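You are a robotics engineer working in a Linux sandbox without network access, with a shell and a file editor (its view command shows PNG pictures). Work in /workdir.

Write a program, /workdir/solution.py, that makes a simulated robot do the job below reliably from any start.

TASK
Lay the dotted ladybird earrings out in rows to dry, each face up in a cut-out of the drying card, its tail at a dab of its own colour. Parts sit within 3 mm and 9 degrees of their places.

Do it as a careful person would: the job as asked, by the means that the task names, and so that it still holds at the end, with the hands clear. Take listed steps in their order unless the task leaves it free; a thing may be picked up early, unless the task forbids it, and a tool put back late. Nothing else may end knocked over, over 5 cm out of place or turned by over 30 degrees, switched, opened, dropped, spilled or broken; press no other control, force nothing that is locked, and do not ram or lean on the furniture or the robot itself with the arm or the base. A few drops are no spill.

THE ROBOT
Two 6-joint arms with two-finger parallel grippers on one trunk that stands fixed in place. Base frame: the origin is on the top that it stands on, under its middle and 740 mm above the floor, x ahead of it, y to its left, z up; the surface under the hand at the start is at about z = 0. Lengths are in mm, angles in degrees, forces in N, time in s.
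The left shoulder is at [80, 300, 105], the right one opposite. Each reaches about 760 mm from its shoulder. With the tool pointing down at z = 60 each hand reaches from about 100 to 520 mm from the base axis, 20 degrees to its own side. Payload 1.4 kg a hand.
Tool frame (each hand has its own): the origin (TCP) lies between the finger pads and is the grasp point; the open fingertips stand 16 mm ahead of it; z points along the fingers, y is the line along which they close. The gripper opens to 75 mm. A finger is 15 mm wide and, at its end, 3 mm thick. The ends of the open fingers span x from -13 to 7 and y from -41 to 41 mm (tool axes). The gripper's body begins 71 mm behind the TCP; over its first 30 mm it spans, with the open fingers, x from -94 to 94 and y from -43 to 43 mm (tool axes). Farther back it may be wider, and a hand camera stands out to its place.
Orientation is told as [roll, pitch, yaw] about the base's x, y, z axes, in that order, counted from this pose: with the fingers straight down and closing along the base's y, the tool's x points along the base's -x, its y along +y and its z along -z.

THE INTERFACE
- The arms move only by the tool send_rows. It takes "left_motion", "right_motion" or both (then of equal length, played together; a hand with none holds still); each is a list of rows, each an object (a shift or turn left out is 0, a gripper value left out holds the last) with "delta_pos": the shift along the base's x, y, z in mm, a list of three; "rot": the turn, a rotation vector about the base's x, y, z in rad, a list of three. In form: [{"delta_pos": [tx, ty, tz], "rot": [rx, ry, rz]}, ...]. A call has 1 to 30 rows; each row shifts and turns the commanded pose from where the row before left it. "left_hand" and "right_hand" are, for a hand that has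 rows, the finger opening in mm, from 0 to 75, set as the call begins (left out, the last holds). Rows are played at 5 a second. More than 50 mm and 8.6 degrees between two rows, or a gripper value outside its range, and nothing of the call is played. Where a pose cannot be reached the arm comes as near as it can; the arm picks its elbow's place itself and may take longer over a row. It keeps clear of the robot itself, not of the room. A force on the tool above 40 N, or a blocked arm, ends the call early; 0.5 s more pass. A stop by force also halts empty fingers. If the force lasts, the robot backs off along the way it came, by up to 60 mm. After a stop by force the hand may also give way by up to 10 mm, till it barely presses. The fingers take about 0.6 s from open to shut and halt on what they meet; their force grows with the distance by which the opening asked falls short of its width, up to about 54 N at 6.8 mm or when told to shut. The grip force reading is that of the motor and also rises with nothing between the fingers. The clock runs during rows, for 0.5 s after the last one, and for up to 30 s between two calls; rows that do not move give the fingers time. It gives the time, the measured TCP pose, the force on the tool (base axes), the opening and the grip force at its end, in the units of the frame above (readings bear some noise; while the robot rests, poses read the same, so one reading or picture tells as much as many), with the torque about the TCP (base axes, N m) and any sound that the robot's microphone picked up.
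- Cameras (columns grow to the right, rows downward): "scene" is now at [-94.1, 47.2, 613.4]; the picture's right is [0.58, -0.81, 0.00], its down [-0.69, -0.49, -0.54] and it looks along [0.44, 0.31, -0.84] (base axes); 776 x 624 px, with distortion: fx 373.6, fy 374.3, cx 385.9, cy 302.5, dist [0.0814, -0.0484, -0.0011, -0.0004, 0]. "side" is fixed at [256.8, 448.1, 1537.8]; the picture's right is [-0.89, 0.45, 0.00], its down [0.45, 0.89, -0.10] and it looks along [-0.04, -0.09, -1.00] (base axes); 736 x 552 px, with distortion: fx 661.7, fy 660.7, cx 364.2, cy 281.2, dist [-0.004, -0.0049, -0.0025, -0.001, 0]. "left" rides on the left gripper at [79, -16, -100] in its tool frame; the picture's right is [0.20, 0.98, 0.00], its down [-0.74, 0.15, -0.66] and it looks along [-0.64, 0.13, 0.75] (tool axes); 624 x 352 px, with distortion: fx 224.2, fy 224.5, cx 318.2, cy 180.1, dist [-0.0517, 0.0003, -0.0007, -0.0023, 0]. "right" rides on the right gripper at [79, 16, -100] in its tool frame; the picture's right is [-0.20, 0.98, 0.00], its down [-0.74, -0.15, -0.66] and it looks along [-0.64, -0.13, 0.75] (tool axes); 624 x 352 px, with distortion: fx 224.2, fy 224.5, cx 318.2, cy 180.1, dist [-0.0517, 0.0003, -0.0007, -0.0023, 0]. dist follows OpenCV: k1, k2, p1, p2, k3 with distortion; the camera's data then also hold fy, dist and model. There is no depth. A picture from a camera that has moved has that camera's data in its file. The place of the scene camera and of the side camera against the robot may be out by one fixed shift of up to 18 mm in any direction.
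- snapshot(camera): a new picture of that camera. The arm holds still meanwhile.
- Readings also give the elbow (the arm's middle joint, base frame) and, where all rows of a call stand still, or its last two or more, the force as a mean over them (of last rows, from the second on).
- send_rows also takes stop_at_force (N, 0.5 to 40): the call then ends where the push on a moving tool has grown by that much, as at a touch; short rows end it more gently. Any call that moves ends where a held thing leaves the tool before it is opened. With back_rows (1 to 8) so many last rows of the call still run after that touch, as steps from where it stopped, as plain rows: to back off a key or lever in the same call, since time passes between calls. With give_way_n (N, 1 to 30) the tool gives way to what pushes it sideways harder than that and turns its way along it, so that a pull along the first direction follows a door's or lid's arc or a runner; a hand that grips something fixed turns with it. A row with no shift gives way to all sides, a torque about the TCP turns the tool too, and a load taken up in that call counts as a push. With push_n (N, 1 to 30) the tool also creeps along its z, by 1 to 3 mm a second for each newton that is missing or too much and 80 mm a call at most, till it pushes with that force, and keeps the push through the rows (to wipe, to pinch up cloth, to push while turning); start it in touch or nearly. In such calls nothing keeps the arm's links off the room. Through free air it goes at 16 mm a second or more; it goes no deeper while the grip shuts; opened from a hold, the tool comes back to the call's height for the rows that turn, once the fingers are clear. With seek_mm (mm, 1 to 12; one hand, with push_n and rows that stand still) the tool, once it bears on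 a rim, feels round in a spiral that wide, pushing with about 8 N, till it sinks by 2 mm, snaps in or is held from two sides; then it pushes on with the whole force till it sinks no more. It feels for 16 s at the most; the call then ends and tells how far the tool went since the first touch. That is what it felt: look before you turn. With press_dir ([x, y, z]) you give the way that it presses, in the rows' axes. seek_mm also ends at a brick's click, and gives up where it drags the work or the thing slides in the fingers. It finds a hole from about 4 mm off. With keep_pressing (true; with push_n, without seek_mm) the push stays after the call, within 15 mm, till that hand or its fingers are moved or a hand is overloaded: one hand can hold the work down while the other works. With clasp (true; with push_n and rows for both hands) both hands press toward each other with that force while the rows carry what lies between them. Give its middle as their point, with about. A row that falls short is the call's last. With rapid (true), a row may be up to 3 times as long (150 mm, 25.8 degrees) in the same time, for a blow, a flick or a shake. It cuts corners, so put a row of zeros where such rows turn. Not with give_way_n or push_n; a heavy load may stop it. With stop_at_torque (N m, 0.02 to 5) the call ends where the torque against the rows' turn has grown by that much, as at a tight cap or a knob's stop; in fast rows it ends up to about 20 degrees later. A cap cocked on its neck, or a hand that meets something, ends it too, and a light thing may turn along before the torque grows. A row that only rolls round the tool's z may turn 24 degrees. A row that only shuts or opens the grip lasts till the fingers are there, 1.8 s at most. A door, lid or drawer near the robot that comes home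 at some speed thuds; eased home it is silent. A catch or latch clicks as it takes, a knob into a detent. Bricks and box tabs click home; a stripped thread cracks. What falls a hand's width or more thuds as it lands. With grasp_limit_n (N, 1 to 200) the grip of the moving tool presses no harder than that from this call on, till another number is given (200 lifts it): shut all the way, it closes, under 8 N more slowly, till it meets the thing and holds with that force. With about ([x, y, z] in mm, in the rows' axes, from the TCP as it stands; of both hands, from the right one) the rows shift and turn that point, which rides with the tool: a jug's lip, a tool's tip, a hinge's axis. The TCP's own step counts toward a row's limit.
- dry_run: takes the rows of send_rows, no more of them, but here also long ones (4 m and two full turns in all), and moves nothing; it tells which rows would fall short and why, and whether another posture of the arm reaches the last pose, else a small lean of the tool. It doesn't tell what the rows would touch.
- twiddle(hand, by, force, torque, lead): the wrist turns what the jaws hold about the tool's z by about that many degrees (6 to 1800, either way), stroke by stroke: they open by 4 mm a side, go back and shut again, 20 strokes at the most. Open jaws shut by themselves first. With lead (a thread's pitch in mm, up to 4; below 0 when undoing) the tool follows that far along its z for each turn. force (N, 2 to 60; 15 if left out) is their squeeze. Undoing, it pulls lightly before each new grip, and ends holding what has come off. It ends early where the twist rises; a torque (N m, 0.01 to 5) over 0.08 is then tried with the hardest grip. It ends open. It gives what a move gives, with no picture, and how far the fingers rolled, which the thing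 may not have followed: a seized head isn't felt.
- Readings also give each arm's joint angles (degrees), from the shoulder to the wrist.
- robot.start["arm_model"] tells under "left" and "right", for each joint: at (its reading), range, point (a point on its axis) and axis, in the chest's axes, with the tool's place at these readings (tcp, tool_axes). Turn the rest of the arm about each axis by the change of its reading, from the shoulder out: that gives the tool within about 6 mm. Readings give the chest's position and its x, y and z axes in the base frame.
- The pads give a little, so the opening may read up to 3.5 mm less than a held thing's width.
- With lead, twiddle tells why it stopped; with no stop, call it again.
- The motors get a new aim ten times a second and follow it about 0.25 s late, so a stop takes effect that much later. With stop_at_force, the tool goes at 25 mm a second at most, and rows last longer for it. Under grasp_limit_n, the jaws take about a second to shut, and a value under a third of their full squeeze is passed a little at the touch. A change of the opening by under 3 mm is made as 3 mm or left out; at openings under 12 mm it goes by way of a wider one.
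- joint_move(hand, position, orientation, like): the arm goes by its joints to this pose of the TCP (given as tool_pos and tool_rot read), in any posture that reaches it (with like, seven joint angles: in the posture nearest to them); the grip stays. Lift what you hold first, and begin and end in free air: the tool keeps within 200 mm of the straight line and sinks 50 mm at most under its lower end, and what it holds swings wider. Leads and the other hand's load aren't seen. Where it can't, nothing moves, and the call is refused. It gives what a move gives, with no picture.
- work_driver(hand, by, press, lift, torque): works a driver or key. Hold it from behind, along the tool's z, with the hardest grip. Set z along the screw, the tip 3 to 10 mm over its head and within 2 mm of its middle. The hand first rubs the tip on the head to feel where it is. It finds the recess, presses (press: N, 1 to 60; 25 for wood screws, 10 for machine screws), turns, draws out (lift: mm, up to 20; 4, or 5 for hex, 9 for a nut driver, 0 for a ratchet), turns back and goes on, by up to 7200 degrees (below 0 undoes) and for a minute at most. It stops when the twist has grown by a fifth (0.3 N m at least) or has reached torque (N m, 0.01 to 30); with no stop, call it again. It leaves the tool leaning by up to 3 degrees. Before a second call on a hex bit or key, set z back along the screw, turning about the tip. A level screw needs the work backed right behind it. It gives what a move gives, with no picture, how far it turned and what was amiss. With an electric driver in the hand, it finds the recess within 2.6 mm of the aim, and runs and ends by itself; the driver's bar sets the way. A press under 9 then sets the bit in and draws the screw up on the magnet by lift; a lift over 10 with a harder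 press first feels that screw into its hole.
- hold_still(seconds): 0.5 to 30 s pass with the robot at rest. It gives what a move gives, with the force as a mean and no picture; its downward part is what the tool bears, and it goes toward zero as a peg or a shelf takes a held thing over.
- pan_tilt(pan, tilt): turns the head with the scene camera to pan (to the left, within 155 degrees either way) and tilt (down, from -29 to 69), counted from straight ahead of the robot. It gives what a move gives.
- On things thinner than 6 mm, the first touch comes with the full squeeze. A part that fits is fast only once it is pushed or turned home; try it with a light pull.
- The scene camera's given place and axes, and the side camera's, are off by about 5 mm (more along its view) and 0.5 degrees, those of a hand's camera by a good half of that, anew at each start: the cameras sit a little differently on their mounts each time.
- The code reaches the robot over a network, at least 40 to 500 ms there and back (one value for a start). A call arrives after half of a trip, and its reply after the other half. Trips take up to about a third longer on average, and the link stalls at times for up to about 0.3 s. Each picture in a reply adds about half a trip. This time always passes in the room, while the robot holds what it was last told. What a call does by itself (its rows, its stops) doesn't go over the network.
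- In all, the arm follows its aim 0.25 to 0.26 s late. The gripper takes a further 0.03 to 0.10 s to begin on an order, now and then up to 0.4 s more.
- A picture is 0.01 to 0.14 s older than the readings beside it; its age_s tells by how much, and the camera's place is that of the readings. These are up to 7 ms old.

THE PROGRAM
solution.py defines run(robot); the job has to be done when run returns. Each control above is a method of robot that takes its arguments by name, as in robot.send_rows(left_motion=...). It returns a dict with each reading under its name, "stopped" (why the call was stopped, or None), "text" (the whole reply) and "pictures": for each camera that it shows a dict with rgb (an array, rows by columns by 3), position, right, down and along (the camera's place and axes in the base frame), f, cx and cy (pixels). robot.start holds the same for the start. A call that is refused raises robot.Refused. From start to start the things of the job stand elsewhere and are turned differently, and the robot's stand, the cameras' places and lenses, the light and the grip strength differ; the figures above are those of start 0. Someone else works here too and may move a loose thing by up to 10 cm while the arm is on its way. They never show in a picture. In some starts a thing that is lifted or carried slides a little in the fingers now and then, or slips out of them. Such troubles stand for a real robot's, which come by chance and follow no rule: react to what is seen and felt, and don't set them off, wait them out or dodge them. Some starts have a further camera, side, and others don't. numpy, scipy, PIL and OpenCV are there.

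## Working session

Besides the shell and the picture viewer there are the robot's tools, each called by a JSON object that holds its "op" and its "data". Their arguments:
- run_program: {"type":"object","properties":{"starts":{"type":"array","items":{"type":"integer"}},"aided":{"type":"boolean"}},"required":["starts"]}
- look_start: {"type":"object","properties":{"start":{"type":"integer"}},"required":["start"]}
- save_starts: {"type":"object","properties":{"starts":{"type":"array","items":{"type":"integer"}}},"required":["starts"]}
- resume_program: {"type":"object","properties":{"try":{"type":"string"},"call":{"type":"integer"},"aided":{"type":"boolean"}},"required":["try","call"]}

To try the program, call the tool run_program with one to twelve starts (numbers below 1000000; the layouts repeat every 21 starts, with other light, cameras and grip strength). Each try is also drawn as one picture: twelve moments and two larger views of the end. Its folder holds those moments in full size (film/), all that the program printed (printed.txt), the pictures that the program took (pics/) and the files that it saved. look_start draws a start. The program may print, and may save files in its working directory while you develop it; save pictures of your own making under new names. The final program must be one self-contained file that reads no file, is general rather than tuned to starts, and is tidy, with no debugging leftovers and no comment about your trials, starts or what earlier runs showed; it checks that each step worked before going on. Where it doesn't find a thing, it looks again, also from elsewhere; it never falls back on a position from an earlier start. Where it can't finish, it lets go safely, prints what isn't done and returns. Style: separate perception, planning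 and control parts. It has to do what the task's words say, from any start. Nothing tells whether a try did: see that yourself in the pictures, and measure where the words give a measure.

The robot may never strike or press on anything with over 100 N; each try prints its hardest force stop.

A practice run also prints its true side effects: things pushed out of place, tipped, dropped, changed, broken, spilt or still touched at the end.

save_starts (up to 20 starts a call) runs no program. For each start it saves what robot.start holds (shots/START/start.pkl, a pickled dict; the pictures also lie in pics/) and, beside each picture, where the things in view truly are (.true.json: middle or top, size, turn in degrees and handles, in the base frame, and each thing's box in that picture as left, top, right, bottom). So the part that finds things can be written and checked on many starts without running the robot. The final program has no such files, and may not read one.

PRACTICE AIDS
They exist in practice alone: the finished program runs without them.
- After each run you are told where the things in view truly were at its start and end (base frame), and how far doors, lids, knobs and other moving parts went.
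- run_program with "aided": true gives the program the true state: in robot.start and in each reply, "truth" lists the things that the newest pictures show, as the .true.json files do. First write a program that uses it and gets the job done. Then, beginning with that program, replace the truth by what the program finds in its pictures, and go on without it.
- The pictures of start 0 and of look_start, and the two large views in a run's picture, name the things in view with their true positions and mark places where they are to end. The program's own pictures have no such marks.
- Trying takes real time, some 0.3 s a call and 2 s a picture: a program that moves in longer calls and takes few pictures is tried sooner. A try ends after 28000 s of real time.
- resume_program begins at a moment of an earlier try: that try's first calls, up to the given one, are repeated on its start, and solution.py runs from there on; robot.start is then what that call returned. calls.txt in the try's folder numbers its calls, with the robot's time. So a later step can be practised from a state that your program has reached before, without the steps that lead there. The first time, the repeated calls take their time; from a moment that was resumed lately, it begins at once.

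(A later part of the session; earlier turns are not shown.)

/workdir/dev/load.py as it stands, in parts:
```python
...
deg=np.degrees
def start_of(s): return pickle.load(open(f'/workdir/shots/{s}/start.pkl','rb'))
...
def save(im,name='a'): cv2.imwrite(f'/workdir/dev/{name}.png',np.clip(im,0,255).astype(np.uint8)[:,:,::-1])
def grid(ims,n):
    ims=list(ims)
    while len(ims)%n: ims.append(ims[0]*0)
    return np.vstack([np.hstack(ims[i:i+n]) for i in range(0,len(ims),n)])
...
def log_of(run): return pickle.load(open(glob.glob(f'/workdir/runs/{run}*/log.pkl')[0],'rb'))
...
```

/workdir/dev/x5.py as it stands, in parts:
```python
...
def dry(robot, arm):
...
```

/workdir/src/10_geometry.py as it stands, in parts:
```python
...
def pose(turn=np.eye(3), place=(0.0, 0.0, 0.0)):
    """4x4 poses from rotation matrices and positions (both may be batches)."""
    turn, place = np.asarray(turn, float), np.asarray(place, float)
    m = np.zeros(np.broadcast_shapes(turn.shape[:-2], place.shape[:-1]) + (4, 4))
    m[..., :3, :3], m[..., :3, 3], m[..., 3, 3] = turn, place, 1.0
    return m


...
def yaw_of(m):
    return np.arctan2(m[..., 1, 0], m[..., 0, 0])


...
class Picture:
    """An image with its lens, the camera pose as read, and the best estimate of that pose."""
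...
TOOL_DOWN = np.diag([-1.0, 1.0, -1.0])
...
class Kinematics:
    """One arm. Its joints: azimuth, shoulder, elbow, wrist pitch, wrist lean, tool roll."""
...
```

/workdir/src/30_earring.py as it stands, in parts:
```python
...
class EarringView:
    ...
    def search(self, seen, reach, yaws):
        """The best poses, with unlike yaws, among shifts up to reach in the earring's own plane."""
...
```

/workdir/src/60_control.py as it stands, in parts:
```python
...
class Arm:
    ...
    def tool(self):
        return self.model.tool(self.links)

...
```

```bash
cd /workdir; cat dev/load.py dev/x_common.py dev/x4.py dev/x5.py dev/v1.py dev/build.sh
```

```text
import glob,pickle,json,sys,time
for f in sorted(glob.glob('/workdir/src/[0-8]*.py')): exec(compile(open(f).read(),f,'exec'))
np.set_printoptions(suppress=True,linewidth=190,precision=2)
deg=np.degrees
def start_of(s): return pickle.load(open(f'/workdir/shots/{s}/start.pkl','rb'))
def truth_of(s):
    th={}
    for f in glob.glob(f'/workdir/shots/{s}/pics/*.true.json'):
        for t in json.load(open(f))['things']: th[(t['name'],tuple(t['centre']))]=t
    return list(th.values())
def save(im,name='a'): cv2.imwrite(f'/workdir/dev/{name}.png',np.clip(im,0,255).astype(np.uint8)[:,:,::-1])
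def grid(ims,n):
    ims=list(ims)
    while len(ims)%n: ims.append(ims[0]*0)
    return np.vstack([np.hstack(ims[i:i+n]) for i in range(0,len(ims),n)])
def draw_fit(p,seen,size=200,txt='',mm=32):
    c=apply(seen,np.array([[9,0,3.]]));at=p.pixels(c)[0];r=mm*p.focal[0]/c[0,2];k=size/(2*r)
    M=np.array([[k,0,size/2-k*at[0]],[0,k,size/2-k*at[1]]]);im=np.ascontiguousarray(np.clip(cv2.warpAffine(p.rgb,M,(size,size),flags=cv2.INTER_CUBIC),0,255).astype(np.uint8))
    for P,col in((DOTS,(0,255,255)),(HOOK,(0,80,255)),(HEAD[None],(255,0,255))):
        for u in p.pixels(apply(seen,P))*k+M[:,2]:cv2.circle(im,tuple(int(v) for v in u*16),16,col,-1,cv2.LINE_AA,4)
    for i,t in enumerate(txt.split('\n')):cv2.putText(im,t,(2,11+12*i),0,.38,(255,255,0))
    return im
def log_of(run): return pickle.load(open(glob.glob(f'/workdir/runs/{run}*/log.pkl')[0],'rb'))
def pic_of(l):
    p=Picture.__new__(Picture);p.rgb=l[3].astype('f');p.focal,p.centre,p.dist,p.read_pose,p.pose=l[4:9];p.tool,p.mount,p.opening,p.tag=l[9],l[10],l[11],l[2];return p


import pickle, time
LOG = []
np.set_printoptions(suppress=True, linewidth=190, precision=2)
deg = np.degrees
PATTERN = np.array([0,0,1,1,2,2,3,3,2,2,3,3,0,0,1,1])

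def jline(arm, q):
    a = arm.links; T = arm.kinematics.tool(np.array([a, q])); s = pose_step(inverse(T[0]) @ T[1])
    n = int(max(np.linalg.norm(s[:3]) / 35, np.linalg.norm(s[3:]) / rad(6), abs(q - a).max() / rad(6))) + 1
    return np.linspace(a, q, n + 1)[1:]

def goto(arm, T, opening=None):
    arm.follow(jline(arm, arm.model.solve(T)), opening)

def snap(arm, tag):
    p = arm.look(); LOG.append(("snap", arm.hand, tag, p.rgb.astype(np.uint8), p.focal, p.centre, p.dist, p.read_pose, p.pose, arm.tool, arm.model.mount, arm.opening, arm.read, arm.command)); return p

def truth(robot, cam="scene"):
    return robot.snapshot(camera=cam)["truth"]

def grip_of(turn, pitch, height, roll=0.0, along=0.0):
    R = axis_turn(2, turn) @ axis_turn(0, roll) @ axis_turn(1, pitch) @ TOOL_DOWN
    low = 6.2 * abs(np.sin(pitch)) + 10 * abs(np.sin(roll))
    return pose(R, np.array([along, 0, height + low]) - R @ TIP)

def calibrate(robot, arm, card, n=10, seed=0):
    rng = np.random.default_rng(seed); cal = Calibration(card); pics = []
    d = card[:2, 3] - arm.kinematics.base[:2]; az = np.arctan2(d[1], d[0]); P = []
    while len(P) < n:
        yaw = az + rad(rng.uniform(-85, 85)); at = card[:2, 3] + rng.uniform(-50, 50, 2) - 20 * d / np.linalg.norm(d)
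        T = pose(axis_turn(2, yaw) @ Rotation.from_rotvec(np.r_[rad(rng.uniform(-20, 20, 2)), 0]).as_matrix() @ TOOL_DOWN, np.r_[at, rng.uniform(70, 130)])
        q = arm.model.solve(T)
        if arm.kinematics.slack(q) > rad(8): P.append((q[5], T))
    for _, T in sorted(P, key=lambda e: e[0]):
        goto(arm, T); p = snap(arm, "cal"); pics.append(p)
        c = card if len(cal.views) >= 3 else search_card(p, np.array([130, 126, 115.]), card[:2, 3], np.array([45, 45]), yaw_of(card) + rad(np.arange(-8, 9, 2)))
        f = settle_card(p, inverse(p.pose) @ c, PATTERN, arm.hidden(3))
        if f and f.share > .6 and f.count > 150:
            cal.add(arm.model, arm.read, arm.command, f.seen)
            if len(cal.views) >= 3: r = cal.fit(); card = cal.card
    cal.fingertips[arm.model] = find_fingertips(pics, arm.model.mount, arm.opening)
    print("tips", apply(arm.model.mount, cal.fingertips[arm.model][None]) - TIP)
    print("cal", cal.fit(), cal.places, (arm.model.numbers - ArmModel.USUAL) / ArmModel.SPREAD)
    LOG.append(("cal", arm.hand, arm.model.numbers, cal.places))
    return cal

def card_now(arm, p, card):
    f = fit_card(p, inverse(p.pose) @ card, arm.hidden(2), (8, 6, 4, 2.5, 2))
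    return f
N = np.array([130, 126, 115.])
K = np.array([1, 1, 1, 57.3, 57.3, 57.3])

def pick(arm, ear, G, touch=True):
    z = ear[2, 3]
    goto(arm, raised(ear @ G, 40), 30)
    p = snap(arm, "pre"); f = fit_lying(p, ear, N, arm.hidden(), 8); ear = p.pose @ f.seen
    arm.follow(arm.line(raised(ear @ G, 4)))
    arm.settle(inverse(G), lambda: raised(ear, 4 if touch else 0), np.r_[1.5, 1.5, 2.5 if touch else .5, rad([2, 2, 2.5])])
    if touch: arm.touch_down(ear @ G)
    m = arm.miss(arm.links, inverse(G), ear)
    if touch: ear = raised(ear, m[2])
    p = snap(arm, "down"); f = fit_lying(p, ear, N, arm.hidden(), 4, rad([-4, 0, 4])); before = arm.model.mount @ f.seen
    arm.set_fingers(0); m2 = arm.miss(arm.links, inverse(G), ear)
    arm.follow(arm.line(raised(arm.tool, 40))); p = snap(arm, "up")
    guess = before @ pose(place=(0, -(inverse(before))[1, 3] * 0, 0)); guess[1, 3] = 0
    seen = inverse(arm.model.mount) @ guess
    f = EarringView(p, seen, N, arm.hidden(.3)).refine(seen, (3, 1, 0, 0, 0, rad(8)))
    held = arm.model.mount @ f.seen
    print("pick", m[:3], m2[:3], arm.opening, pose_step(G @ before) * K, pose_step(G @ held) * K, "%.2f %.2f" % (f.dots, f.hook))
    return held

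def drop(robot, arm, held, card, slot, off, height):
    S = pose(place=SLOT_TAILS[slot] + (12, 0, 0)); O = flat_pose(off[0], off[1], rad(off[2]), height); box = [card]
    goto(arm, raised(card @ S @ O @ inverse(held), 25))
    def find():
        p = snap(arm, "at"); box[0] = p.pose @ card_now(arm, p, box[0]).seen; return box[0] @ S @ O
    g = find(); arm.follow(arm.line(raised(g @ inverse(held), 1.5), 8))
    n = len(LOG); ok = arm.settle(held, find, np.r_[.4, .4, 1.1, rad([2.5, 2.5, 1.0])], 12)
    m = arm.miss(arm.links, held, box[0] @ S)
    arm.set_fingers(26); snap(arm, "open")
    arm.follow(arm.line(raised(arm.tool, 35))); p = snap(arm, "left"); c = p.pose @ card_now(arm, p, box[0]).seen
    f = fit_lying(p, raised(c @ S, -2), N, arm.hidden(), 5, rad(np.arange(-15, 16, 5))); e = p.pose @ f.seen
    tt = truth(robot, "right"); tc = [t for t in tt if "card" in t["name"]][0]
    C = flat_pose(*tc["centre"][:2], rad(tc["yaw"] + 90), 10); w = (C @ S @ pose(place=(11, 0, 0)))[:2, 3]
    t = min((t for t in tt if "lady" in t["name"]), key=lambda t: np.linalg.norm(t["centre"][:2] - w))
    print("  drop", ok, sum(l[0] == "fine" for l in LOG[n:]), m * K, "->", (pose_step(inverse(c @ S) @ e) * K)[[0, 1, 5]], "true", t["centre"][:2] - w, t["centre"][2], t["yaw"] + 90, t["tilt"], t["foot_top_z"], tc["centre"])
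    return e, c

def work(robot):
    arm = Arm(robot, "right")
    c = [t for t in robot.start["truth"] if "card" in t["name"]][0]
    tcard = flat_pose(*c["centre"][:2], rad(c["yaw"] + 90), CARD_TOP)
    goto(arm, pose(TOOL_DOWN, (330, -230, 130)))
    cal = calibrate(robot, arm, tcard)
    card = cal.card; W = card @ inverse(tcard)
    E = lambda x, y, yaw: W @ flat_pose(x, y, rad(yaw + 90)) @ pose(place=(-11, 0, 0))
    G = grip_of(0, 0, 0)
    for ear, slot, offs in ((E(258, -254, -127), 12, [(0, 0, 0), (0, 1.5, 0), (0, -2.2, 0), (0, 3, 0), (1.5, 0, 0), (2.5, 0, 0), (-1.5, 0, 0), (-2.5, 0, 0), (0, 0, 5), (0, 0, -8), (0, 0, 0)]),
                            (E(347, -317, -6), 5, [(0, 0, 0)]), (E(402, -337, -106), 11, [(0, 0, 0)]), (E(412, -201, -8), 6, [(0, 0, 0)])):
        for off in offs:
            held = pick(arm, ear, G)
            ear, card = drop(robot, arm, held, card, slot, off, 2.0)
    rng = np.random.default_rng(0); arm.set_fingers(75); P = []
    while len(P) < 30:
        yaw = rad(rng.uniform(-40, 150)); at = apply(card, np.array([[-10, -45, 0.]]))[0, :2] + rng.uniform(-25, 25, 2) + 45 * np.array([np.cos(yaw), np.sin(yaw)])
        T = pose(axis_turn(2, yaw) @ Rotation.from_rotvec(np.r_[rad(rng.uniform(-15, 15, 2)), 0]).as_matrix() @ TOOL_DOWN, np.r_[at, rng.uniform(52, 62)])
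        q = arm.model.solve(T)
        if arm.kinematics.slack(q) > rad(8): P.append((q[5], T))
    for _, T in sorted(P, key=lambda e: e[0]): goto(arm, T); snap(arm, "round")

def run(robot):
    try:
        work(robot)
    finally:
        pickle.dump(LOG, open("log.pkl", "wb"))
N = np.array([130, 126, 115.])
K = np.array([1, 1, 1, 57.3, 57.3, 57.3])

def dry(robot, arm):
    rng = np.random.default_rng(0); k = arm.kinematics; n = 0
    while n < 260:
        mast = n % 3 == 0
        a = rng.uniform(-np.pi, np.pi); at = (np.array([-10, 0]) + rng.uniform(60, 190) * np.array([np.cos(a), np.sin(a)])) if mast else k.base[:2] + rng.uniform(60, 170) * np.array([np.cos(a), np.sin(a)])
        if at[0] < -70: continue
        T = pose(axis_turn(2, rng.uniform(-np.pi, np.pi)) @ Rotation.from_rotvec(np.r_[rad(rng.uniform(-25, 25, 2)), 0]).as_matrix() @ TOOL_DOWN, np.r_[at, rng.uniform(16, 50)])
        q = k.joints(T)
        if k.slack(q) < rad(3): continue
        d = T[:2, 3] - k.base[:2]; d = d / np.linalg.norm(d) * 120 if not mast else (T[:2, 3] - (-10, 0)) / np.linalg.norm(T[:2, 3] - (-10, 0)) * 120
        P = [pose(place=(*(d * f), 0)) @ T for f in np.linspace(1, -.4, 22)]; Q = k.joints(np.array(P))
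        good = k.slack(Q) > rad(2)
        if not good[:14].all(): continue
        Q = Q[:22 if good.all() else good.argmin()]
        Q = np.vstack([np.linspace(arm.command, Q[0], 9)[1:-1], Q]); Ts = k.tool(np.vstack([arm.command, Q]))
        rows = [{"delta_pos": (b - a)[:3, 3].tolist(), "rot": pose_step(b @ inverse(a))[3:].tolist()} for a, b in zip(Ts, Ts[1:])]
        try: r = robot.dry_run(right_motion=rows)
        except robot.Refused as e: r = {"text": "refused " + str(e)}
        LOG.append(("dry", Q, r)); n += 1

def trial(robot, arm, ear, turn, pitch, roll, h):
    G = grip_of(rad(turn), rad(pitch), h, rad(roll))
    goto(arm, raised(ear @ grip_of(0, 0, 0), 40), 28)
    p = snap(arm, "pre"); f = fit_lying(p, ear, N, arm.hidden(), 12); ear = p.pose @ f.seen
    goto(arm, raised(ear @ G, 25)); arm.follow(arm.line(raised(ear @ G, 4)))
    arm.settle(inverse(G), lambda: raised(ear, 4 if h == 0 else 0), np.r_[1.2, 1.2, 2.5 if h == 0 else .5, rad([2, 2, 2.5])])
    if h == 0: arm.touch_down(ear @ G)
    m = arm.miss(arm.links, inverse(G), ear); snap(arm, "down")
    arm.set_fingers(0); T = arm.tool
    arm.follow(arm.line(raised(arm.tool, 30))); snap(arm, "up"); o = arm.opening
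    near = lambda: min((t for t in truth(robot, "right") if "lady" in t["name"]), key=lambda t: np.linalg.norm(t["centre"][:2] - ear[:2, 3]))
    t = near(); arm.follow(arm.line(raised(T, 2))); arm.set_fingers(30); arm.follow(arm.line(raised(arm.tool, 30))); u = near()
    print((turn, pitch, roll, h), m[:3], o, "ear", deg(yaw_of(ear)).round(), "held", t["centre"][2], t["yaw"] + 90, t["tilt"], "put", u["centre"], u["yaw"] + 90, u["tilt"])
    return ear

def work(robot):
    arm = Arm(robot, "right")
    c = [t for t in robot.start["truth"] if "card" in t["name"]][0]
    tcard = flat_pose(*c["centre"][:2], rad(c["yaw"] + 90), CARD_TOP)
    goto(arm, pose(TOOL_DOWN, (330, -230, 130)))
    dry(robot, arm)
    cal = calibrate(robot, arm, tcard)
    card = cal.card; W = card @ inverse(tcard)
    ear = W @ flat_pose(258, -254, rad(-37)) @ pose(place=(-11, 0, 0))
    for a in ((0, 0, 0, 5), (0, 0, 0, 6.5), (0, 0, 10, 0), (0, 0, -18, 0), (0, 0, 26, 0), (30, 0, 0, 0), (42, 0, 0, 0), (0, 30, 0, 0), (0, 42, 0, 0), (0, -35, 0, 0), (35, 32, 10, 0), (35, -30, -10, 0), (90, 0, 0, 2.2), (65, 0, 0, 2.2)):
        ear = trial(robot, arm, ear, *a)

def run(robot):
    try:
        work(robot)
    finally:
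        pickle.dump(LOG, open("log.pkl", "wb"))
exec(open('/workdir/dev/load.py').read())
L=pickle.load(open(glob.glob(f'/workdir/runs/{sys.argv[1]}*/log.pkl')[0],'rb'));tags=sys.argv[2].split(',')
ims=[]
for l in L:
    if l[0]=='snap' and l[2] in tags:
        k=int(sys.argv[3]) if len(sys.argv)>3 else 2
        c=l[3][115:225,272:362] if l[2] not in('left','pre') else l[3][60:170,285:375] if l[1]=='right' else l[3][60:170,262:352]
        im=cv2.resize((255*(c/255.)**.7).astype(np.uint8),None,fx=k,fy=k,interpolation=cv2.INTER_CUBIC);cv2.putText(im,l[2],(2,12),0,.45,(255,255,0));ims.append(im)
save(grid(ims,int(sys.argv[4]) if len(sys.argv)>4 else len(tags)))
#!/bin/bash
# usage: build.sh [extra files]  -> solution.py
cd /workdir; cat src/[0-8]*.py "$@" > solution.py; python3 -m py_compile solution.py && wc -l solution.py
```

```bash
cd /workdir; cat > dev/t2.py <<'E'
exec(open('/workdir/dev/load.py').read())
L=log_of('011')
mv=[l for l in L if l[0]=='move']
for l in mv[-4:]:
    print({k:v for k,v in l[3].items() if k.startswith('right') or k in('stopped','t')})
print(mv[-1][3]['text'])
D=[l for l in L if l[0]=='dry']
print(len(D))
for d in D[:6]: print(d[2].keys(), d[2]['text'][:900]); print()
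E
python3 dev/t2.py; python3 dev/v1.py 011 pre,down 4 2; cat runs/011*/printed.txt | tail -20
```

```text
{'stopped': None, 't': 77.3, 'right_tool_pos': [249.1, -246.2, 25.6], 'right_tool_rot': [0.8, 2.0, -39.4], 'right_ft_force': [2.3, 0.0, -0.9], 'right_ft_torque': [0.02, 0.05, -0.01], 'right_opening': 28.1, 'right_finger_force': 0.0, 'right_joint angles': [5.1, -4.8, 0.0, 132.8, 52.8, 88.0, 44.5], 'right_elbow': [58.0, -300.1, 368.1], "right joints allow a turn about the tool's z of": [70.0, -180.0]}
{'stopped': None, 't': 78.5, 'right_tool_pos': [249.9, -246.5, 21.6], 'right_tool_rot': [0.6, 2.4, -38.9], 'right_ft_force': [-1.2, -0.5, -1.5], 'right_ft_torque': [0.01, -0.01, 0.02], 'right_opening': 28.1, 'right_finger_force': 0.1, 'right_joint angles': [5.1, -3.6, 0.0, 132.8, 52.1, 87.9, 44.0], 'right_elbow': [63.0, -300.0, 369.0], "right joints allow a turn about the tool's z of": [70.0, -180.0]}
{'stopped': None, 't': 79.8, 'right_tool_pos': [250.1, -245.9, 22.7], 'right_tool_rot': [1.5, 3.2, -38.8], 'right_ft_force': [-1.6, -0.2, -1.4], 'right_ft_torque': [0.03, 0.05, 0.0], 'right_opening': 28.1, 'right_finger_force': 0.2, 'right_joint angles': [4.3, -3.6, 0.0, 132.8, 52.1, 86.8, 43.1], 'right_elbow': [63.0, -300.0, 369.0], "right joints allow a turn about the tool's z of": [70.0, -180.0]}
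{'stopped': 'stopped in row 1 (right hand): the force on the tool passed its limit at 40 N (the readings are from after the stop); the commanded pose is now the measured one', 't': 80.8, 'right_tool_pos': [252.9, -245.4, 27.7], 'right_tool_rot': [2.2, 2.8, -38.7], 'right_ft_force': [0.4, 0.0, 2.6], 'right_mean force': [-0.63, -0.72, 2.9], 'right_ft_torque': [-0.01, 0.04, 0.02], 'right_opening': 0.0, 'right_finger_force': 39.9, 'right_joint angles': [4.3, -4.3, 0.0, 132.0, 52.7, 86.5, 43.0], 'right_elbow': [59.9, -300.1, 368.2], "right joints allow a turn about the tool's z of": [70.0, -180.0]}
t: 80.8
left_tool_pos: [398.2, 294.1, 117.2]
left_tool_rot: [-0.5, 0.1, 0.2]
left_ft_force: [0.2, -0.1, 0.4]
left_mean force: [-0.03, -0.28, -0.24]
left_ft_torque: [0.02, 0.0, 0.01]
left_opening: 75.0
left_finger_force: 0.1
left_joint angles: [0.6, 24.9, 0.0, 75.9, 79.4, 89.5, 0.8]
left_elbow: [190.9, 299.1, 345.1]
right_tool_pos: [252.9, -245.4, 27.7]
right_tool_rot: [2.2, 2.8, -38.7]
right_ft_force: [0.4, 0.0, 2.6]
right_mean force: [-0.63, -0.72, 2.9]
right_ft_torque: [-0.01, 0.04, 0.02]
right_opening: 0.0
right_finger_force: 39.9
right_joint angles: [4.3, -4.3, 0.0, 132.0, 52.7, 86.5, 43.0]
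right_elbow: [59.9, -300.1, 368.2]
right joints allow a turn about the tool's z of: [70.0, -180.0]
chest position: [-0.0, 0.2, 105.0]
chest axes: [[1.0, 0.0, 0.0], [0.0, 1.0, 0.0], [0.0, 0.0, 1.0]]
head pan, tilt: [-2.4, 59.3]
stops so far: 1, the hardest at 40 N
stopped in row 1 (right hand): the force on the tool passed its limit at 40 N (the readings are from after the stop); the commanded pose is now the measured one
260
dict_keys(['stopped', 'text', 'right hand would fall short', 'truth', 'pictures']) right hand would fall short: row 13, 14, 15, 16, 17, 18, 19, 20, 21, 22, 23, 24, 25, 26, 27, 28, 29 (row 13: the arm would meet the robot's body; short by 9.0 mm and 0.0 degrees; no clear posture reaches the last pose from here)

dict_keys(['stopped', 'text', 'right hand would fall short', 'truth', 'pictures']) right hand would fall short: row 24, 25, 26, 27, 28, 29 (row 24: the arm would meet the robot's body; short by 7.0 mm and 0.0 degrees; no clear posture reaches the last pose from here; it does with the tool turned by [-27.0, -9.0, 8.0] degrees about the base axes)

dict_keys(['stopped', 'text', 'right hand would fall short', 'truth', 'pictures']) right hand would fall short: row 6, 7, 8, 9, 10, 11, 12, 13, 14, 15, 16, 17, 18, 19, 20, 21, 22, 23, 24, 25, 26, 27, 28, 29 (row 6: the arm would meet the robot's body; short by 43.0 mm and 8.0 degrees; no clear posture reaches the last pose from here)

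dict_keys(['stopped', 'text', 'right hand would fall short', 'truth', 'pictures']) right hand would fall short: row 5, 6, 7, 8, 9, 10, 11, 12, 13, 14, 15, 16, 17, 18, 19, 20, 21, 22, 23, 24, 25, 26, 27, 28, 29 (row 5: the arm would meet the robot's body; short by 5.0 mm and 3.0 degrees; no clear posture reaches the last pose from here)

dict_keys(['stopped', 'text', 'right hand would fall short', 'truth', 'pictures']) right hand would fall short: row 17, 18, 19, 20, 21, 22, 23, 24, 25, 26, 27, 28, 29 (row 17: the arm would meet the robot's body; short by 4.0 mm and 0.0 degrees; no clear posture reaches the last pose from here)

dict_keys(['stopped', 'text', 'right hand would fall short', 'truth', 'pictures']) right hand would fall short: row 17, 18, 19, 20, 21, 22, 23, 24, 25, 26, 27, 28 (row 17: the arm would meet the robot's body; short by 3.0 mm and 0.0 degrees; no clear posture reaches the last pose from here)

cal [0.96 0.75 0.47 0.73 0.74 0.68 0.76 1.   0.41 0.2 ] [array([257.94, -48.46,  -0.  ])] [ 0.46  0.   -0.49  0.12  0.66 -0.43 -1.85  0.26 -0.49  0.05 -0.09  0.02 -0.48 -0.29 -0.28  0.29  0.01  0.04  0.01 -0.72  0.07 -0.67  0.02 -0.94 -0.21 -0.55  0.4  -0.41]
Traceback (most recent call last):
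  File "solution.py", line 1006, in run
    work(robot)
    ~~~~^^^^^^^
  File "solution.py", line 1002, in work
    ear = trial(robot, arm, ear, *a)
  File "solution.py", line 985, in trial
    arm.set_fingers(0); T = arm.tool
    ~~~~~~~~~~~~~~~^^^
  File "solution.py", line 902, in set_fingers
    self.play([self.command] * 3, opening, **options)
    ~~~~~~~~~^^^^^^^^^^^^^^^^^^^^^^^^^^^^^^^^^^^^^^^^
  File "solution.py", line 822, in play
    raise Halted(reply["stopped"])
<run_path>.Halted: stopped in row 1 (right hand): the force on the tool passed its limit at 40 N (the readings are from after the stop); the commanded pose is now the measured one
```

View /workdir/dev/a.png

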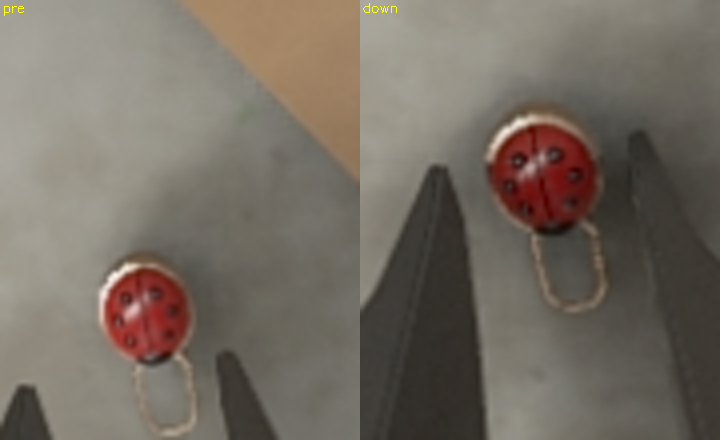

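```bash
cd /workdir; cat > dev/t3.py <<'E'
exec(open('/workdir/dev/load.py').read())
import re,collections
L=log_of('011')
D=[l for l in L if l[0]=='dry']
k=Kinematics(start_of(15),'right')
c=collections.Counter();rec=[]
for i,(_,Q,r) in enumerate(D):
    t=r['text']
    m=re.search(r'row (\d+): ([^;]*); short by ([\d.]+) mm and ([\d.]+)',t)
    c[m.group(2) if m else t[:60]]+=1
    if m: rec.append((i,int(m.group(1)),m.group(2),float(m.group(3)),float(m.group(4)),Q))
    else: rec.append((i,0,'',0,0,Q))
print(c)
print(collections.Counter(r[1] for r in rec))
print(D[0][2]['right hand would fall short'])
pickle.dump(rec,open('dev/dry.pkl','wb'))
for i,row,why,s,a,Q in rec[:90]:
    if row>8:
        T=k.tool(Q[row-1]); print(i,'mast' if i%3==0 else 'base',row,s,a,T[:3,3].round(),deg(Q[row-1]).round(),'yaw',deg(yaw_of(T@pose(TOOL_DOWN))).round())
E
python3 dev/t3.py
```

```text
Counter({"the arm would meet the robot's body": 241, 'every row is in reach': 12, 'the arm would meet the other arm': 7})
Counter({5: 27, 6: 23, 8: 23, 17: 16, 7: 13, 26: 12, 27: 12, 21: 12, 0: 12, 24: 10, 18: 10, 23: 10, 22: 10, 20: 9, 25: 9, 19: 9, 28: 8, 16: 7, 15: 7, 29: 5, 13: 3, 12: 3, 14: 3, 10: 3, 11: 2, 4: 2})
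row 13, 14, 15, 16, 17, 18, 19, 20, 21, 22, 23, 24, 25, 26, 27, 28, 29 (row 13: the arm would meet the robot's body; short by 9.0 mm and 0.0 degrees; no clear posture reaches the last pose from here)
0 mast 13 9.0 0.0 [104. 133.  47.] [  94.   15.  115.   23.   10. -104.] yaw -169.0
1 base 24 7.0 0.0 [ 164. -218.   16.] [ 14.   1. 138.  58. -21.  -5.] yaw 19.0
4 base 17 4.0 0.0 [ 172. -200.   38.] [  75.  -10.  141.   71.   14. -101.] yaw -179.0
5 base 17 3.0 0.0 [ 180. -219.   37.] [ 21. -52. 156.  52.   2.  60.] yaw -41.0
7 base 29 8.0 0.0 [ 155. -331.   23.] [-24. -11. 142.  69.  11.  75.] yaw -96.0
8 base 18 8.0 0.0 [ 134. -384.   48.] [-35. -12. 137.  76.  -6. -83.] yaw 46.0
9 mast 26 3.0 0.0 [81. -0. 32.] [ 67.  28. 103.  62. -31.  20.] yaw 48.0
11 base 24 4.0 0.0 [ -34. -428.   24.] [-146.  -40.  156.   49.   -3.   74.] yaw 140.0
13 base 23 8.0 0.0 [ 164. -238.   30.] [ 36. -30. 147.  63. -11. -76.] yaw 111.0
15 mast 27 7.0 0.0 [ 51. -57.  27.] [ 68. -17. 150.  28. -20.  76.] yaw -1.0
17 base 11 8.0 0.0 [  98. -130.   36.] [ 64. -48. 157.  50.   1. 101.] yaw -37.0
19 base 21 6.0 0.0 [   8. -406.   29.] [-126.  -55.  157.   55.    1.   31.] yaw -159.0
21 mast 20 3.0 0.0 [95. -2. 32.] [83. 30. 91. 72.  5. 21.] yaw 62.0
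22 base 26 10.0 0.0 [ 204. -310.   32.] [-50. -52. 162.  55. -23.  68.] yaw -111.0
24 mast 17 8.0 0.0 [ 101. -102.   30.] [ 90.   2. 126.  66.  -1. -88.] yaw 178.0
27 mast 22 4.0 0.0 [156.   4.  40.] [ 88.  23. 101.  63.  16. -60.] yaw 149.0
28 base 18 5.0 0.0 [ 110. -477.   19.] [-66. -39. 157.  42.  -6. -90.] yaw 26.0
29 base 18 8.0 0.0 [ 205. -322.   48.] [-12. -38. 147.  52.   1.  15.] yaw -28.0
32 base 25 9.0 0.0 [  84. -187.   36.] [ 93. -17. 142.  66.  23.  55.] yaw 42.0
36 mast 27 4.0 0.0 [ 82. -56.  34.] [ 79.  18. 109.  64.  -6.   9.] yaw 70.0
37 base 18 4.0 0.0 [ 188. -330.   23.] [-47. -28. 152.  55. -14.  51.] yaw -97.0
38 base 24 8.0 0.0 [ 202. -272.   21.] [ 12. -28. 148.  48.   5.  16.] yaw -5.0
39 mast 23 3.0 0.0 [ 43. -84.  29.] [ 78.  -7. 135.  50.  -8.  62.] yaw 17.0
40 base 28 8.0 0.0 [ 178. -248.   46.] [ 10. -58. 155.  56.  -2.  36.] yaw -29.0
42 mast 27 11.0 0.0 [65. 58. 48.] [ 87.  23.  94.  57. -13. -32.] yaw 119.0
43 base 18 4.0 0.0 [ 232. -368.   36.] [ -7. -19. 142.  45.  14.  -9.] yaw 2.0
44 base 13 7.0 0.0 [ -28. -411.   27.] [-106.  -12.  141.   65.    4.  -82.] yaw -23.0
45 mast 26 10.0 0.0 [103.   6.  41.] [ 91.  13. 110.  49.  19.  10.] yaw 82.0
47 base 16 7.0 0.0 [ 145. -182.   35.] [ 84. -25. 147.  55.  14. -47.] yaw 130.0
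48 mast 18 9.0 0.0 [109.  26.  32.] [ 94.  13. 115.  39.  21. -19.] yaw 112.0
49 base 23 9.0 0.0 [  39. -397.   30.] [-93.  -1. 137.  67.   8.   9.] yaw -102.0
50 base 24 3.0 0.0 [ 150. -378.   36.] [ -46.  -22.  142.   73.  -18. -107.] yaw 58.0
52 base 12 6.0 0.0 [ 195. -167.   41.] [ 55. -29. 146.  41.   6. -21.] yaw 77.0
53 base 17 3.0 0.0 [ 115. -163.   48.] [ 70. -14. 134.  70. -13. -81.] yaw 148.0
56 base 20 3.0 0.0 [ 141. -375.   32.] [-55.   2. 134.  67.  -4.  18.] yaw -75.0
59 base 28 9.0 0.0 [ 169. -333.   31.] [ 21. -24. 150.  60.  16. -32.] yaw 53.0
60 mast 27 12.0 0.0 [88. 40. 34.] [ 95.  37.  81.  75.  11. -33.] yaw 129.0
62 base 24 7.0 0.0 [  -3. -421.   29.] [-139.  -11.  140.   69.   -2.   93.] yaw 127.0
65 base 20 10.0 0.0 [ 103. -468.   23.] [-109.  -15.  148.   45.  -25.   39.] yaw -145.0
67 base 18 9.0 0.0 [  25. -441.   37.] [-84.   9. 127.  74.   4. -61.] yaw -18.0
68 base 17 4.0 0.0 [ 160. -405.   46.] [-59. -12. 135.  62. -18. -26.] yaw -34.0
70 base 22 8.0 0.0 [   5. -442.   32.] [-106.  -22.  143.   63.  -10.  -99.] yaw -8.0
73 base 23 5.0 0.0 [ 159. -279.   45.] [ 30. -16. 140.  70.  -1. -47.] yaw 78.0
74 base 19 8.0 0.0 [ 192. -231.   45.] [  6. -24. 143.  54. -19.   1.] yaw 5.0
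75 mast 24 8.0 0.0 [53.  2. 45.] [ 81.  16. 106.  68.  -3.  99.] yaw -18.0
77 base 27 7.0 0.0 [ 142. -339.   17.] [-34. -22. 148.  59.   0.  19.] yaw -52.0
79 base 14 9.0 0.0 [ 233. -249.   26.] [ 37. -35. 155.  35.  17. -23.] yaw 60.0
80 base 16 9.0 0.0 [ 142. -124.   20.] [ 52. -21. 147.  36. -17. -10.] yaw 62.0
83 base 25 5.0 0.0 [ -22. -380.   48.] [-142.   -8.  134.   69.  -11.  -26.] yaw -117.0
84 mast 24 5.0 0.0 [46. 59. 28.] [ 79.  21. 106.  47. -16.  59.] yaw 22.0
85 base 29 5.0 0.0 [ 124. -205.   44.] [ 66.  -1. 132.  69.   7.   0.] yaw 65.0
86 base 28 5.0 0.0 [ 104. -201.   17.] [ 69. -17. 145.  57.   6.  18.] yaw 51.0
87 mast 27 3.0 0.0 [75. -2. 25.] [ 78.  -0. 130.  31.  -6.  42.] yaw 35.0
88 base 23 7.0 0.0 [ 150. -351.   35.] [-51. -15. 142.  73.   2.  81.] yaw -131.0
89 base 25 8.0 0.0 [ 185. -356.   42.] [-40. -60. 157.  53.  -2.  45.] yaw -88.0
```

```bash
cd /workdir; cat dev/lib0.py | head -60; ls shots; ls shots/0 shots/0/pics; python3 - <<'E'
import pickle
s=pickle.load(open('/workdir/shots/0/start.pkl','rb'))
print([k for k in s]); print(s['text'][:3000] if 'text' in s else '')
E
```

```text
import numpy as np, cv2, pickle
from scipy.spatial.transform import Rotation as Rot
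R0=np.diag([-1.,1,-1])
def rpy(r): return Rot.from_euler('xyz',r,degrees=True).as_matrix()@R0
def K(p): return np.array([[p['f'],0,p['cx']],[0,p.get('fy',p['f']),p['cy']],[0,0,1.]])
def Rc(p):
    M=np.array([p['right'],p['down'],p['along']],float).T
    u,s,v=np.linalg.svd(M);return u@v
def proj(p,X,R=None,t=None):
    if R is None:R=Rc(p);t=np.array(p['position'])
    c=(np.asarray(X,float).reshape(-1,3)-t)@R
    x=c[:,0]/c[:,2];y=c[:,1]/c[:,2];k1,k2,p1,p2,k3=p['dist'];r2=x*x+y*y
    d=1+k1*r2+k2*r2*r2
    return np.stack([(x*d+2*p1*x*y+p2*(r2+2*x*x))*p['f']+p['cx'],(y*d+p1*(r2+2*y*y)+2*p2*x*y)*p['fy']+p['cy']],1)
def rays(p,uv,R=None):
    if R is None:R=Rc(p)
    n=cv2.undistortPointsIter(np.asarray(uv,float).reshape(-1,1,2),K(p),np.array(p['dist'],float),None,None,(3,30,1e-9)).reshape(-1,2)
    return np.c_[n,np.ones(len(n))]@R.T
def onplane(p,uv,z,R=None,t=None):
    if R is None:R=Rc(p);t=np.array(p['position'])
    d=rays(p,uv,R);return t+d*((z-t[2])/d[:,2])[:,None]
def rect(p,x0,x1,y0,y1,z,k,R=None,t=None):
    xs=np.arange(x1,x0,-1/k);ys=np.arange(y1,y0,-1/k)
    X,Y=np.meshgrid(xs,ys,indexing='ij')
    uv=proj(p,np.stack([X,Y,X*0+z],-1),R,t).reshape(X.shape+(2,)).astype('f')
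    return cv2.remap(p['rgb'],uv[...,0],uv[...,1],cv2.INTER_CUBIC)
class Kin:
    def __init__(s,start,h):
        m=start['arm_model'][h];ix=[0,1,3,4,5,6]
        s.at=np.radians(np.array(m['at'])[ix]);s.rng=np.radians(np.array(m['range'])[ix])
        c=np.array([0,0,105.])
        s.pt=np.array(m['point'])[ix]+c;s.ax=np.array(m['axis'])[ix];s.ax/=np.linalg.norm(s.ax,axis=1)[:,None]
        s.tcp=np.array(m['tcp'])+c;u,_,v=np.linalg.svd(np.array(m['tool_axes']).T);s.R=u@v
    def fk(s,q,jac=False):
        R=np.eye(3);t=np.zeros(3);A=[];P=[]
        for a,p,d in zip(s.ax,s.pt,q-s.at):
            A.append(R@a);P.append(R@p+t)
            Q=Rot.from_rotvec(a*d).as_matrix();t=t+R@(p-Q@p);R=R@Q
        p=R@s.tcp+t
        if jac:
            A=np.array(A);return p,R@s.R,np.vstack([np.cross(A,p-np.array(P)).T,A.T]),A,np.array(P)
        return p,R@s.R
    def ik(s,p,R,q):
        q=q.copy()
        for i in range(30):
            a,B,J=s.fk(q,True)[:3];e=np.r_[p-a,Rot.from_matrix(R@B.T).as_rotvec()]
            d=np.linalg.solve(J,e);q+=d*min(1,.3/max(abs(d).max(),1e-9))
            if abs(d).max()<1e-7:break
        return q
def qread(o,h): return np.radians(np.array(o[h+'_joint angles'])[[0,1,3,4,5,6]])
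def plot(series,w=700,h=150,title=''):
    im=np.full((h,w,3),255,np.uint8);cols=[(200,0,0),(0,0,220),(0,150,0),(0,140,200),(150,0,150),(90,90,90)]
    series=[(np.arange(len(s)),np.asarray(s)) if not isinstance(s,tuple) else s for s in series]
    lo=min(np.nanmin(s[1]) for s in series);hi=max(np.nanmax(s[1]) for s in series)+1e-9
    x0=min(np.min(s[0]) for s in series);x1=max(np.max(s[0]) for s in series)+1e-9
    Y=lambda v:(h-8-(v-lo)/(hi-lo)*(h-16));Xf=lambda v:50+(v-x0)/(x1-x0)*(w-60)
    if lo<0<hi:cv2.line(im,(50,int(Y(0))),(w,int(Y(0))),(200,200,200))
    for s,c in zip(series,cols):
        P=np.c_[Xf(s[0]),Y(s[1])];P=P[np.isfinite(P).all(1)].astype(np.int32)
        cv2.polylines(im,[P],False,c,1,cv2.LINE_AA)
0
1
10
11
12
13
14
15
16
17
18
19
2
20
21
22
3
4
42
5
6
7
8
9
shots/0:
pics
start.pkl

shots/0/pics:
000_left.json
000_left.png
000_left.true.json
000_right.json
000_right.png
000_right.true.json
000_scene.json
000_scene.png
000_scene.true.json
000_side.json
000_side.png
000_side.true.json
['stopped', 'text', 't', 'left_tool_pos', 'left_tool_rot', 'left_ft_force', 'left_ft_torque', 'left_opening', 'left_finger_force', 'left_joint angles', 'left_elbow', 'right_tool_pos', 'right_tool_rot', 'right_ft_force', 'right_ft_torque', 'right_opening', 'right_finger_force', 'right_joint angles', 'right_elbow', 'chest position', 'chest axes', 'head pan, tilt', 'pictures', 'arm_model']
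t: 0.0
left_tool_pos: [398.3, 294.1, 117.1]
left_tool_rot: [-0.6, 0.2, 0.1]
left_ft_force: [-0.3, 0.3, 1.1]
left_ft_torque: [-0.02, 0.0, 0.0]
left_opening: 75.0
left_finger_force: 0.0
left_joint angles: [0.6, 24.9, 0.0, 76.0, 79.2, 89.4, 0.7]
left_elbow: [191.0, 298.9, 345.0]
right_tool_pos: [398.4, -294.0, 125.1]
right_tool_rot: [0.6, 0.4, -0.2]
right_ft_force: [-0.2, 1.1, -0.2]
right_ft_torque: [-0.02, -0.03, -0.03]
right_opening: 75.0
right_finger_force: 0.1
right_joint angles: [0.6, 25.3, 0.0, 73.7, 81.5, 89.4, 0.8]
right_elbow: [193.0, -298.9, 343.9]
chest position: [0.3, 0.0, 105.0]
chest axes: [[1.0, 0.0, 0.0], [0.0, 1.0, 0.0], [0.0, 0.0, 1.0]]
head pan, tilt: [35.6, 57.5]
```

```bash
cd /workdir; ls runs/010*/ runs/010*/film | head -60; python3 - <<'E'
import cv2,glob
f=sorted(glob.glob('/workdir/runs/010*/film/*'))
print([ (x.split('/')[-1],cv2.imread(x).shape) for x in f][:20])
E
```

```text
runs/010_start15/:
calls.txt
film
film.png
log.pkl
pics
printed.txt
solution.py

runs/010_start15/film:
00_0s.png
01_25s.png
02_51s.png
03_74s.png
04_98s.png
05_127s.png
06_159s.png
07_202s.png
08_251s.png
09_312s.png
10_394s.png
11_489s.png
[('00_0s.png', (400, 640, 3)), ('01_25s.png', (400, 640, 3)), ('02_51s.png', (400, 640, 3)), ('03_74s.png', (400, 640, 3)), ('04_98s.png', (400, 640, 3)), ('05_127s.png', (400, 640, 3)), ('06_159s.png', (400, 640, 3)), ('07_202s.png', (400, 640, 3)), ('08_251s.png', (400, 640, 3)), ('09_312s.png', (400, 640, 3)), ('10_394s.png', (400, 640, 3)), ('11_489s.png', (400, 640, 3))]
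```

```bash
cd /workdir; python3 - <<'E'
import cv2,glob,numpy as np
f=sorted(glob.glob('/workdir/runs/010*/film/*'))
ims=[cv2.imread(f[i]) for i in (0,1,4,9)]
cv2.imwrite('dev/a.png',np.vstack([np.hstack(ims[:2]),np.hstack(ims[2:])]))
E
cat > dev/t4.py <<'E'
exec(open('/workdir/dev/load.py').read())
ims=[]
for s in range(21):
    st=start_of(s);p=Picture(st['pictures']['scene']);im=cv2.resize(p.rgb,(388,312),interpolation=cv2.INTER_AREA).astype(np.uint8).copy();cv2.putText(im,str(s),(4,16),0,.6,(255,255,0),2);ims.append(im)
save(grid(ims[:12],4),'m0');save(grid(ims[12:],4),'m1')
E
python3 dev/t4.py
```

```text
(no output)
```

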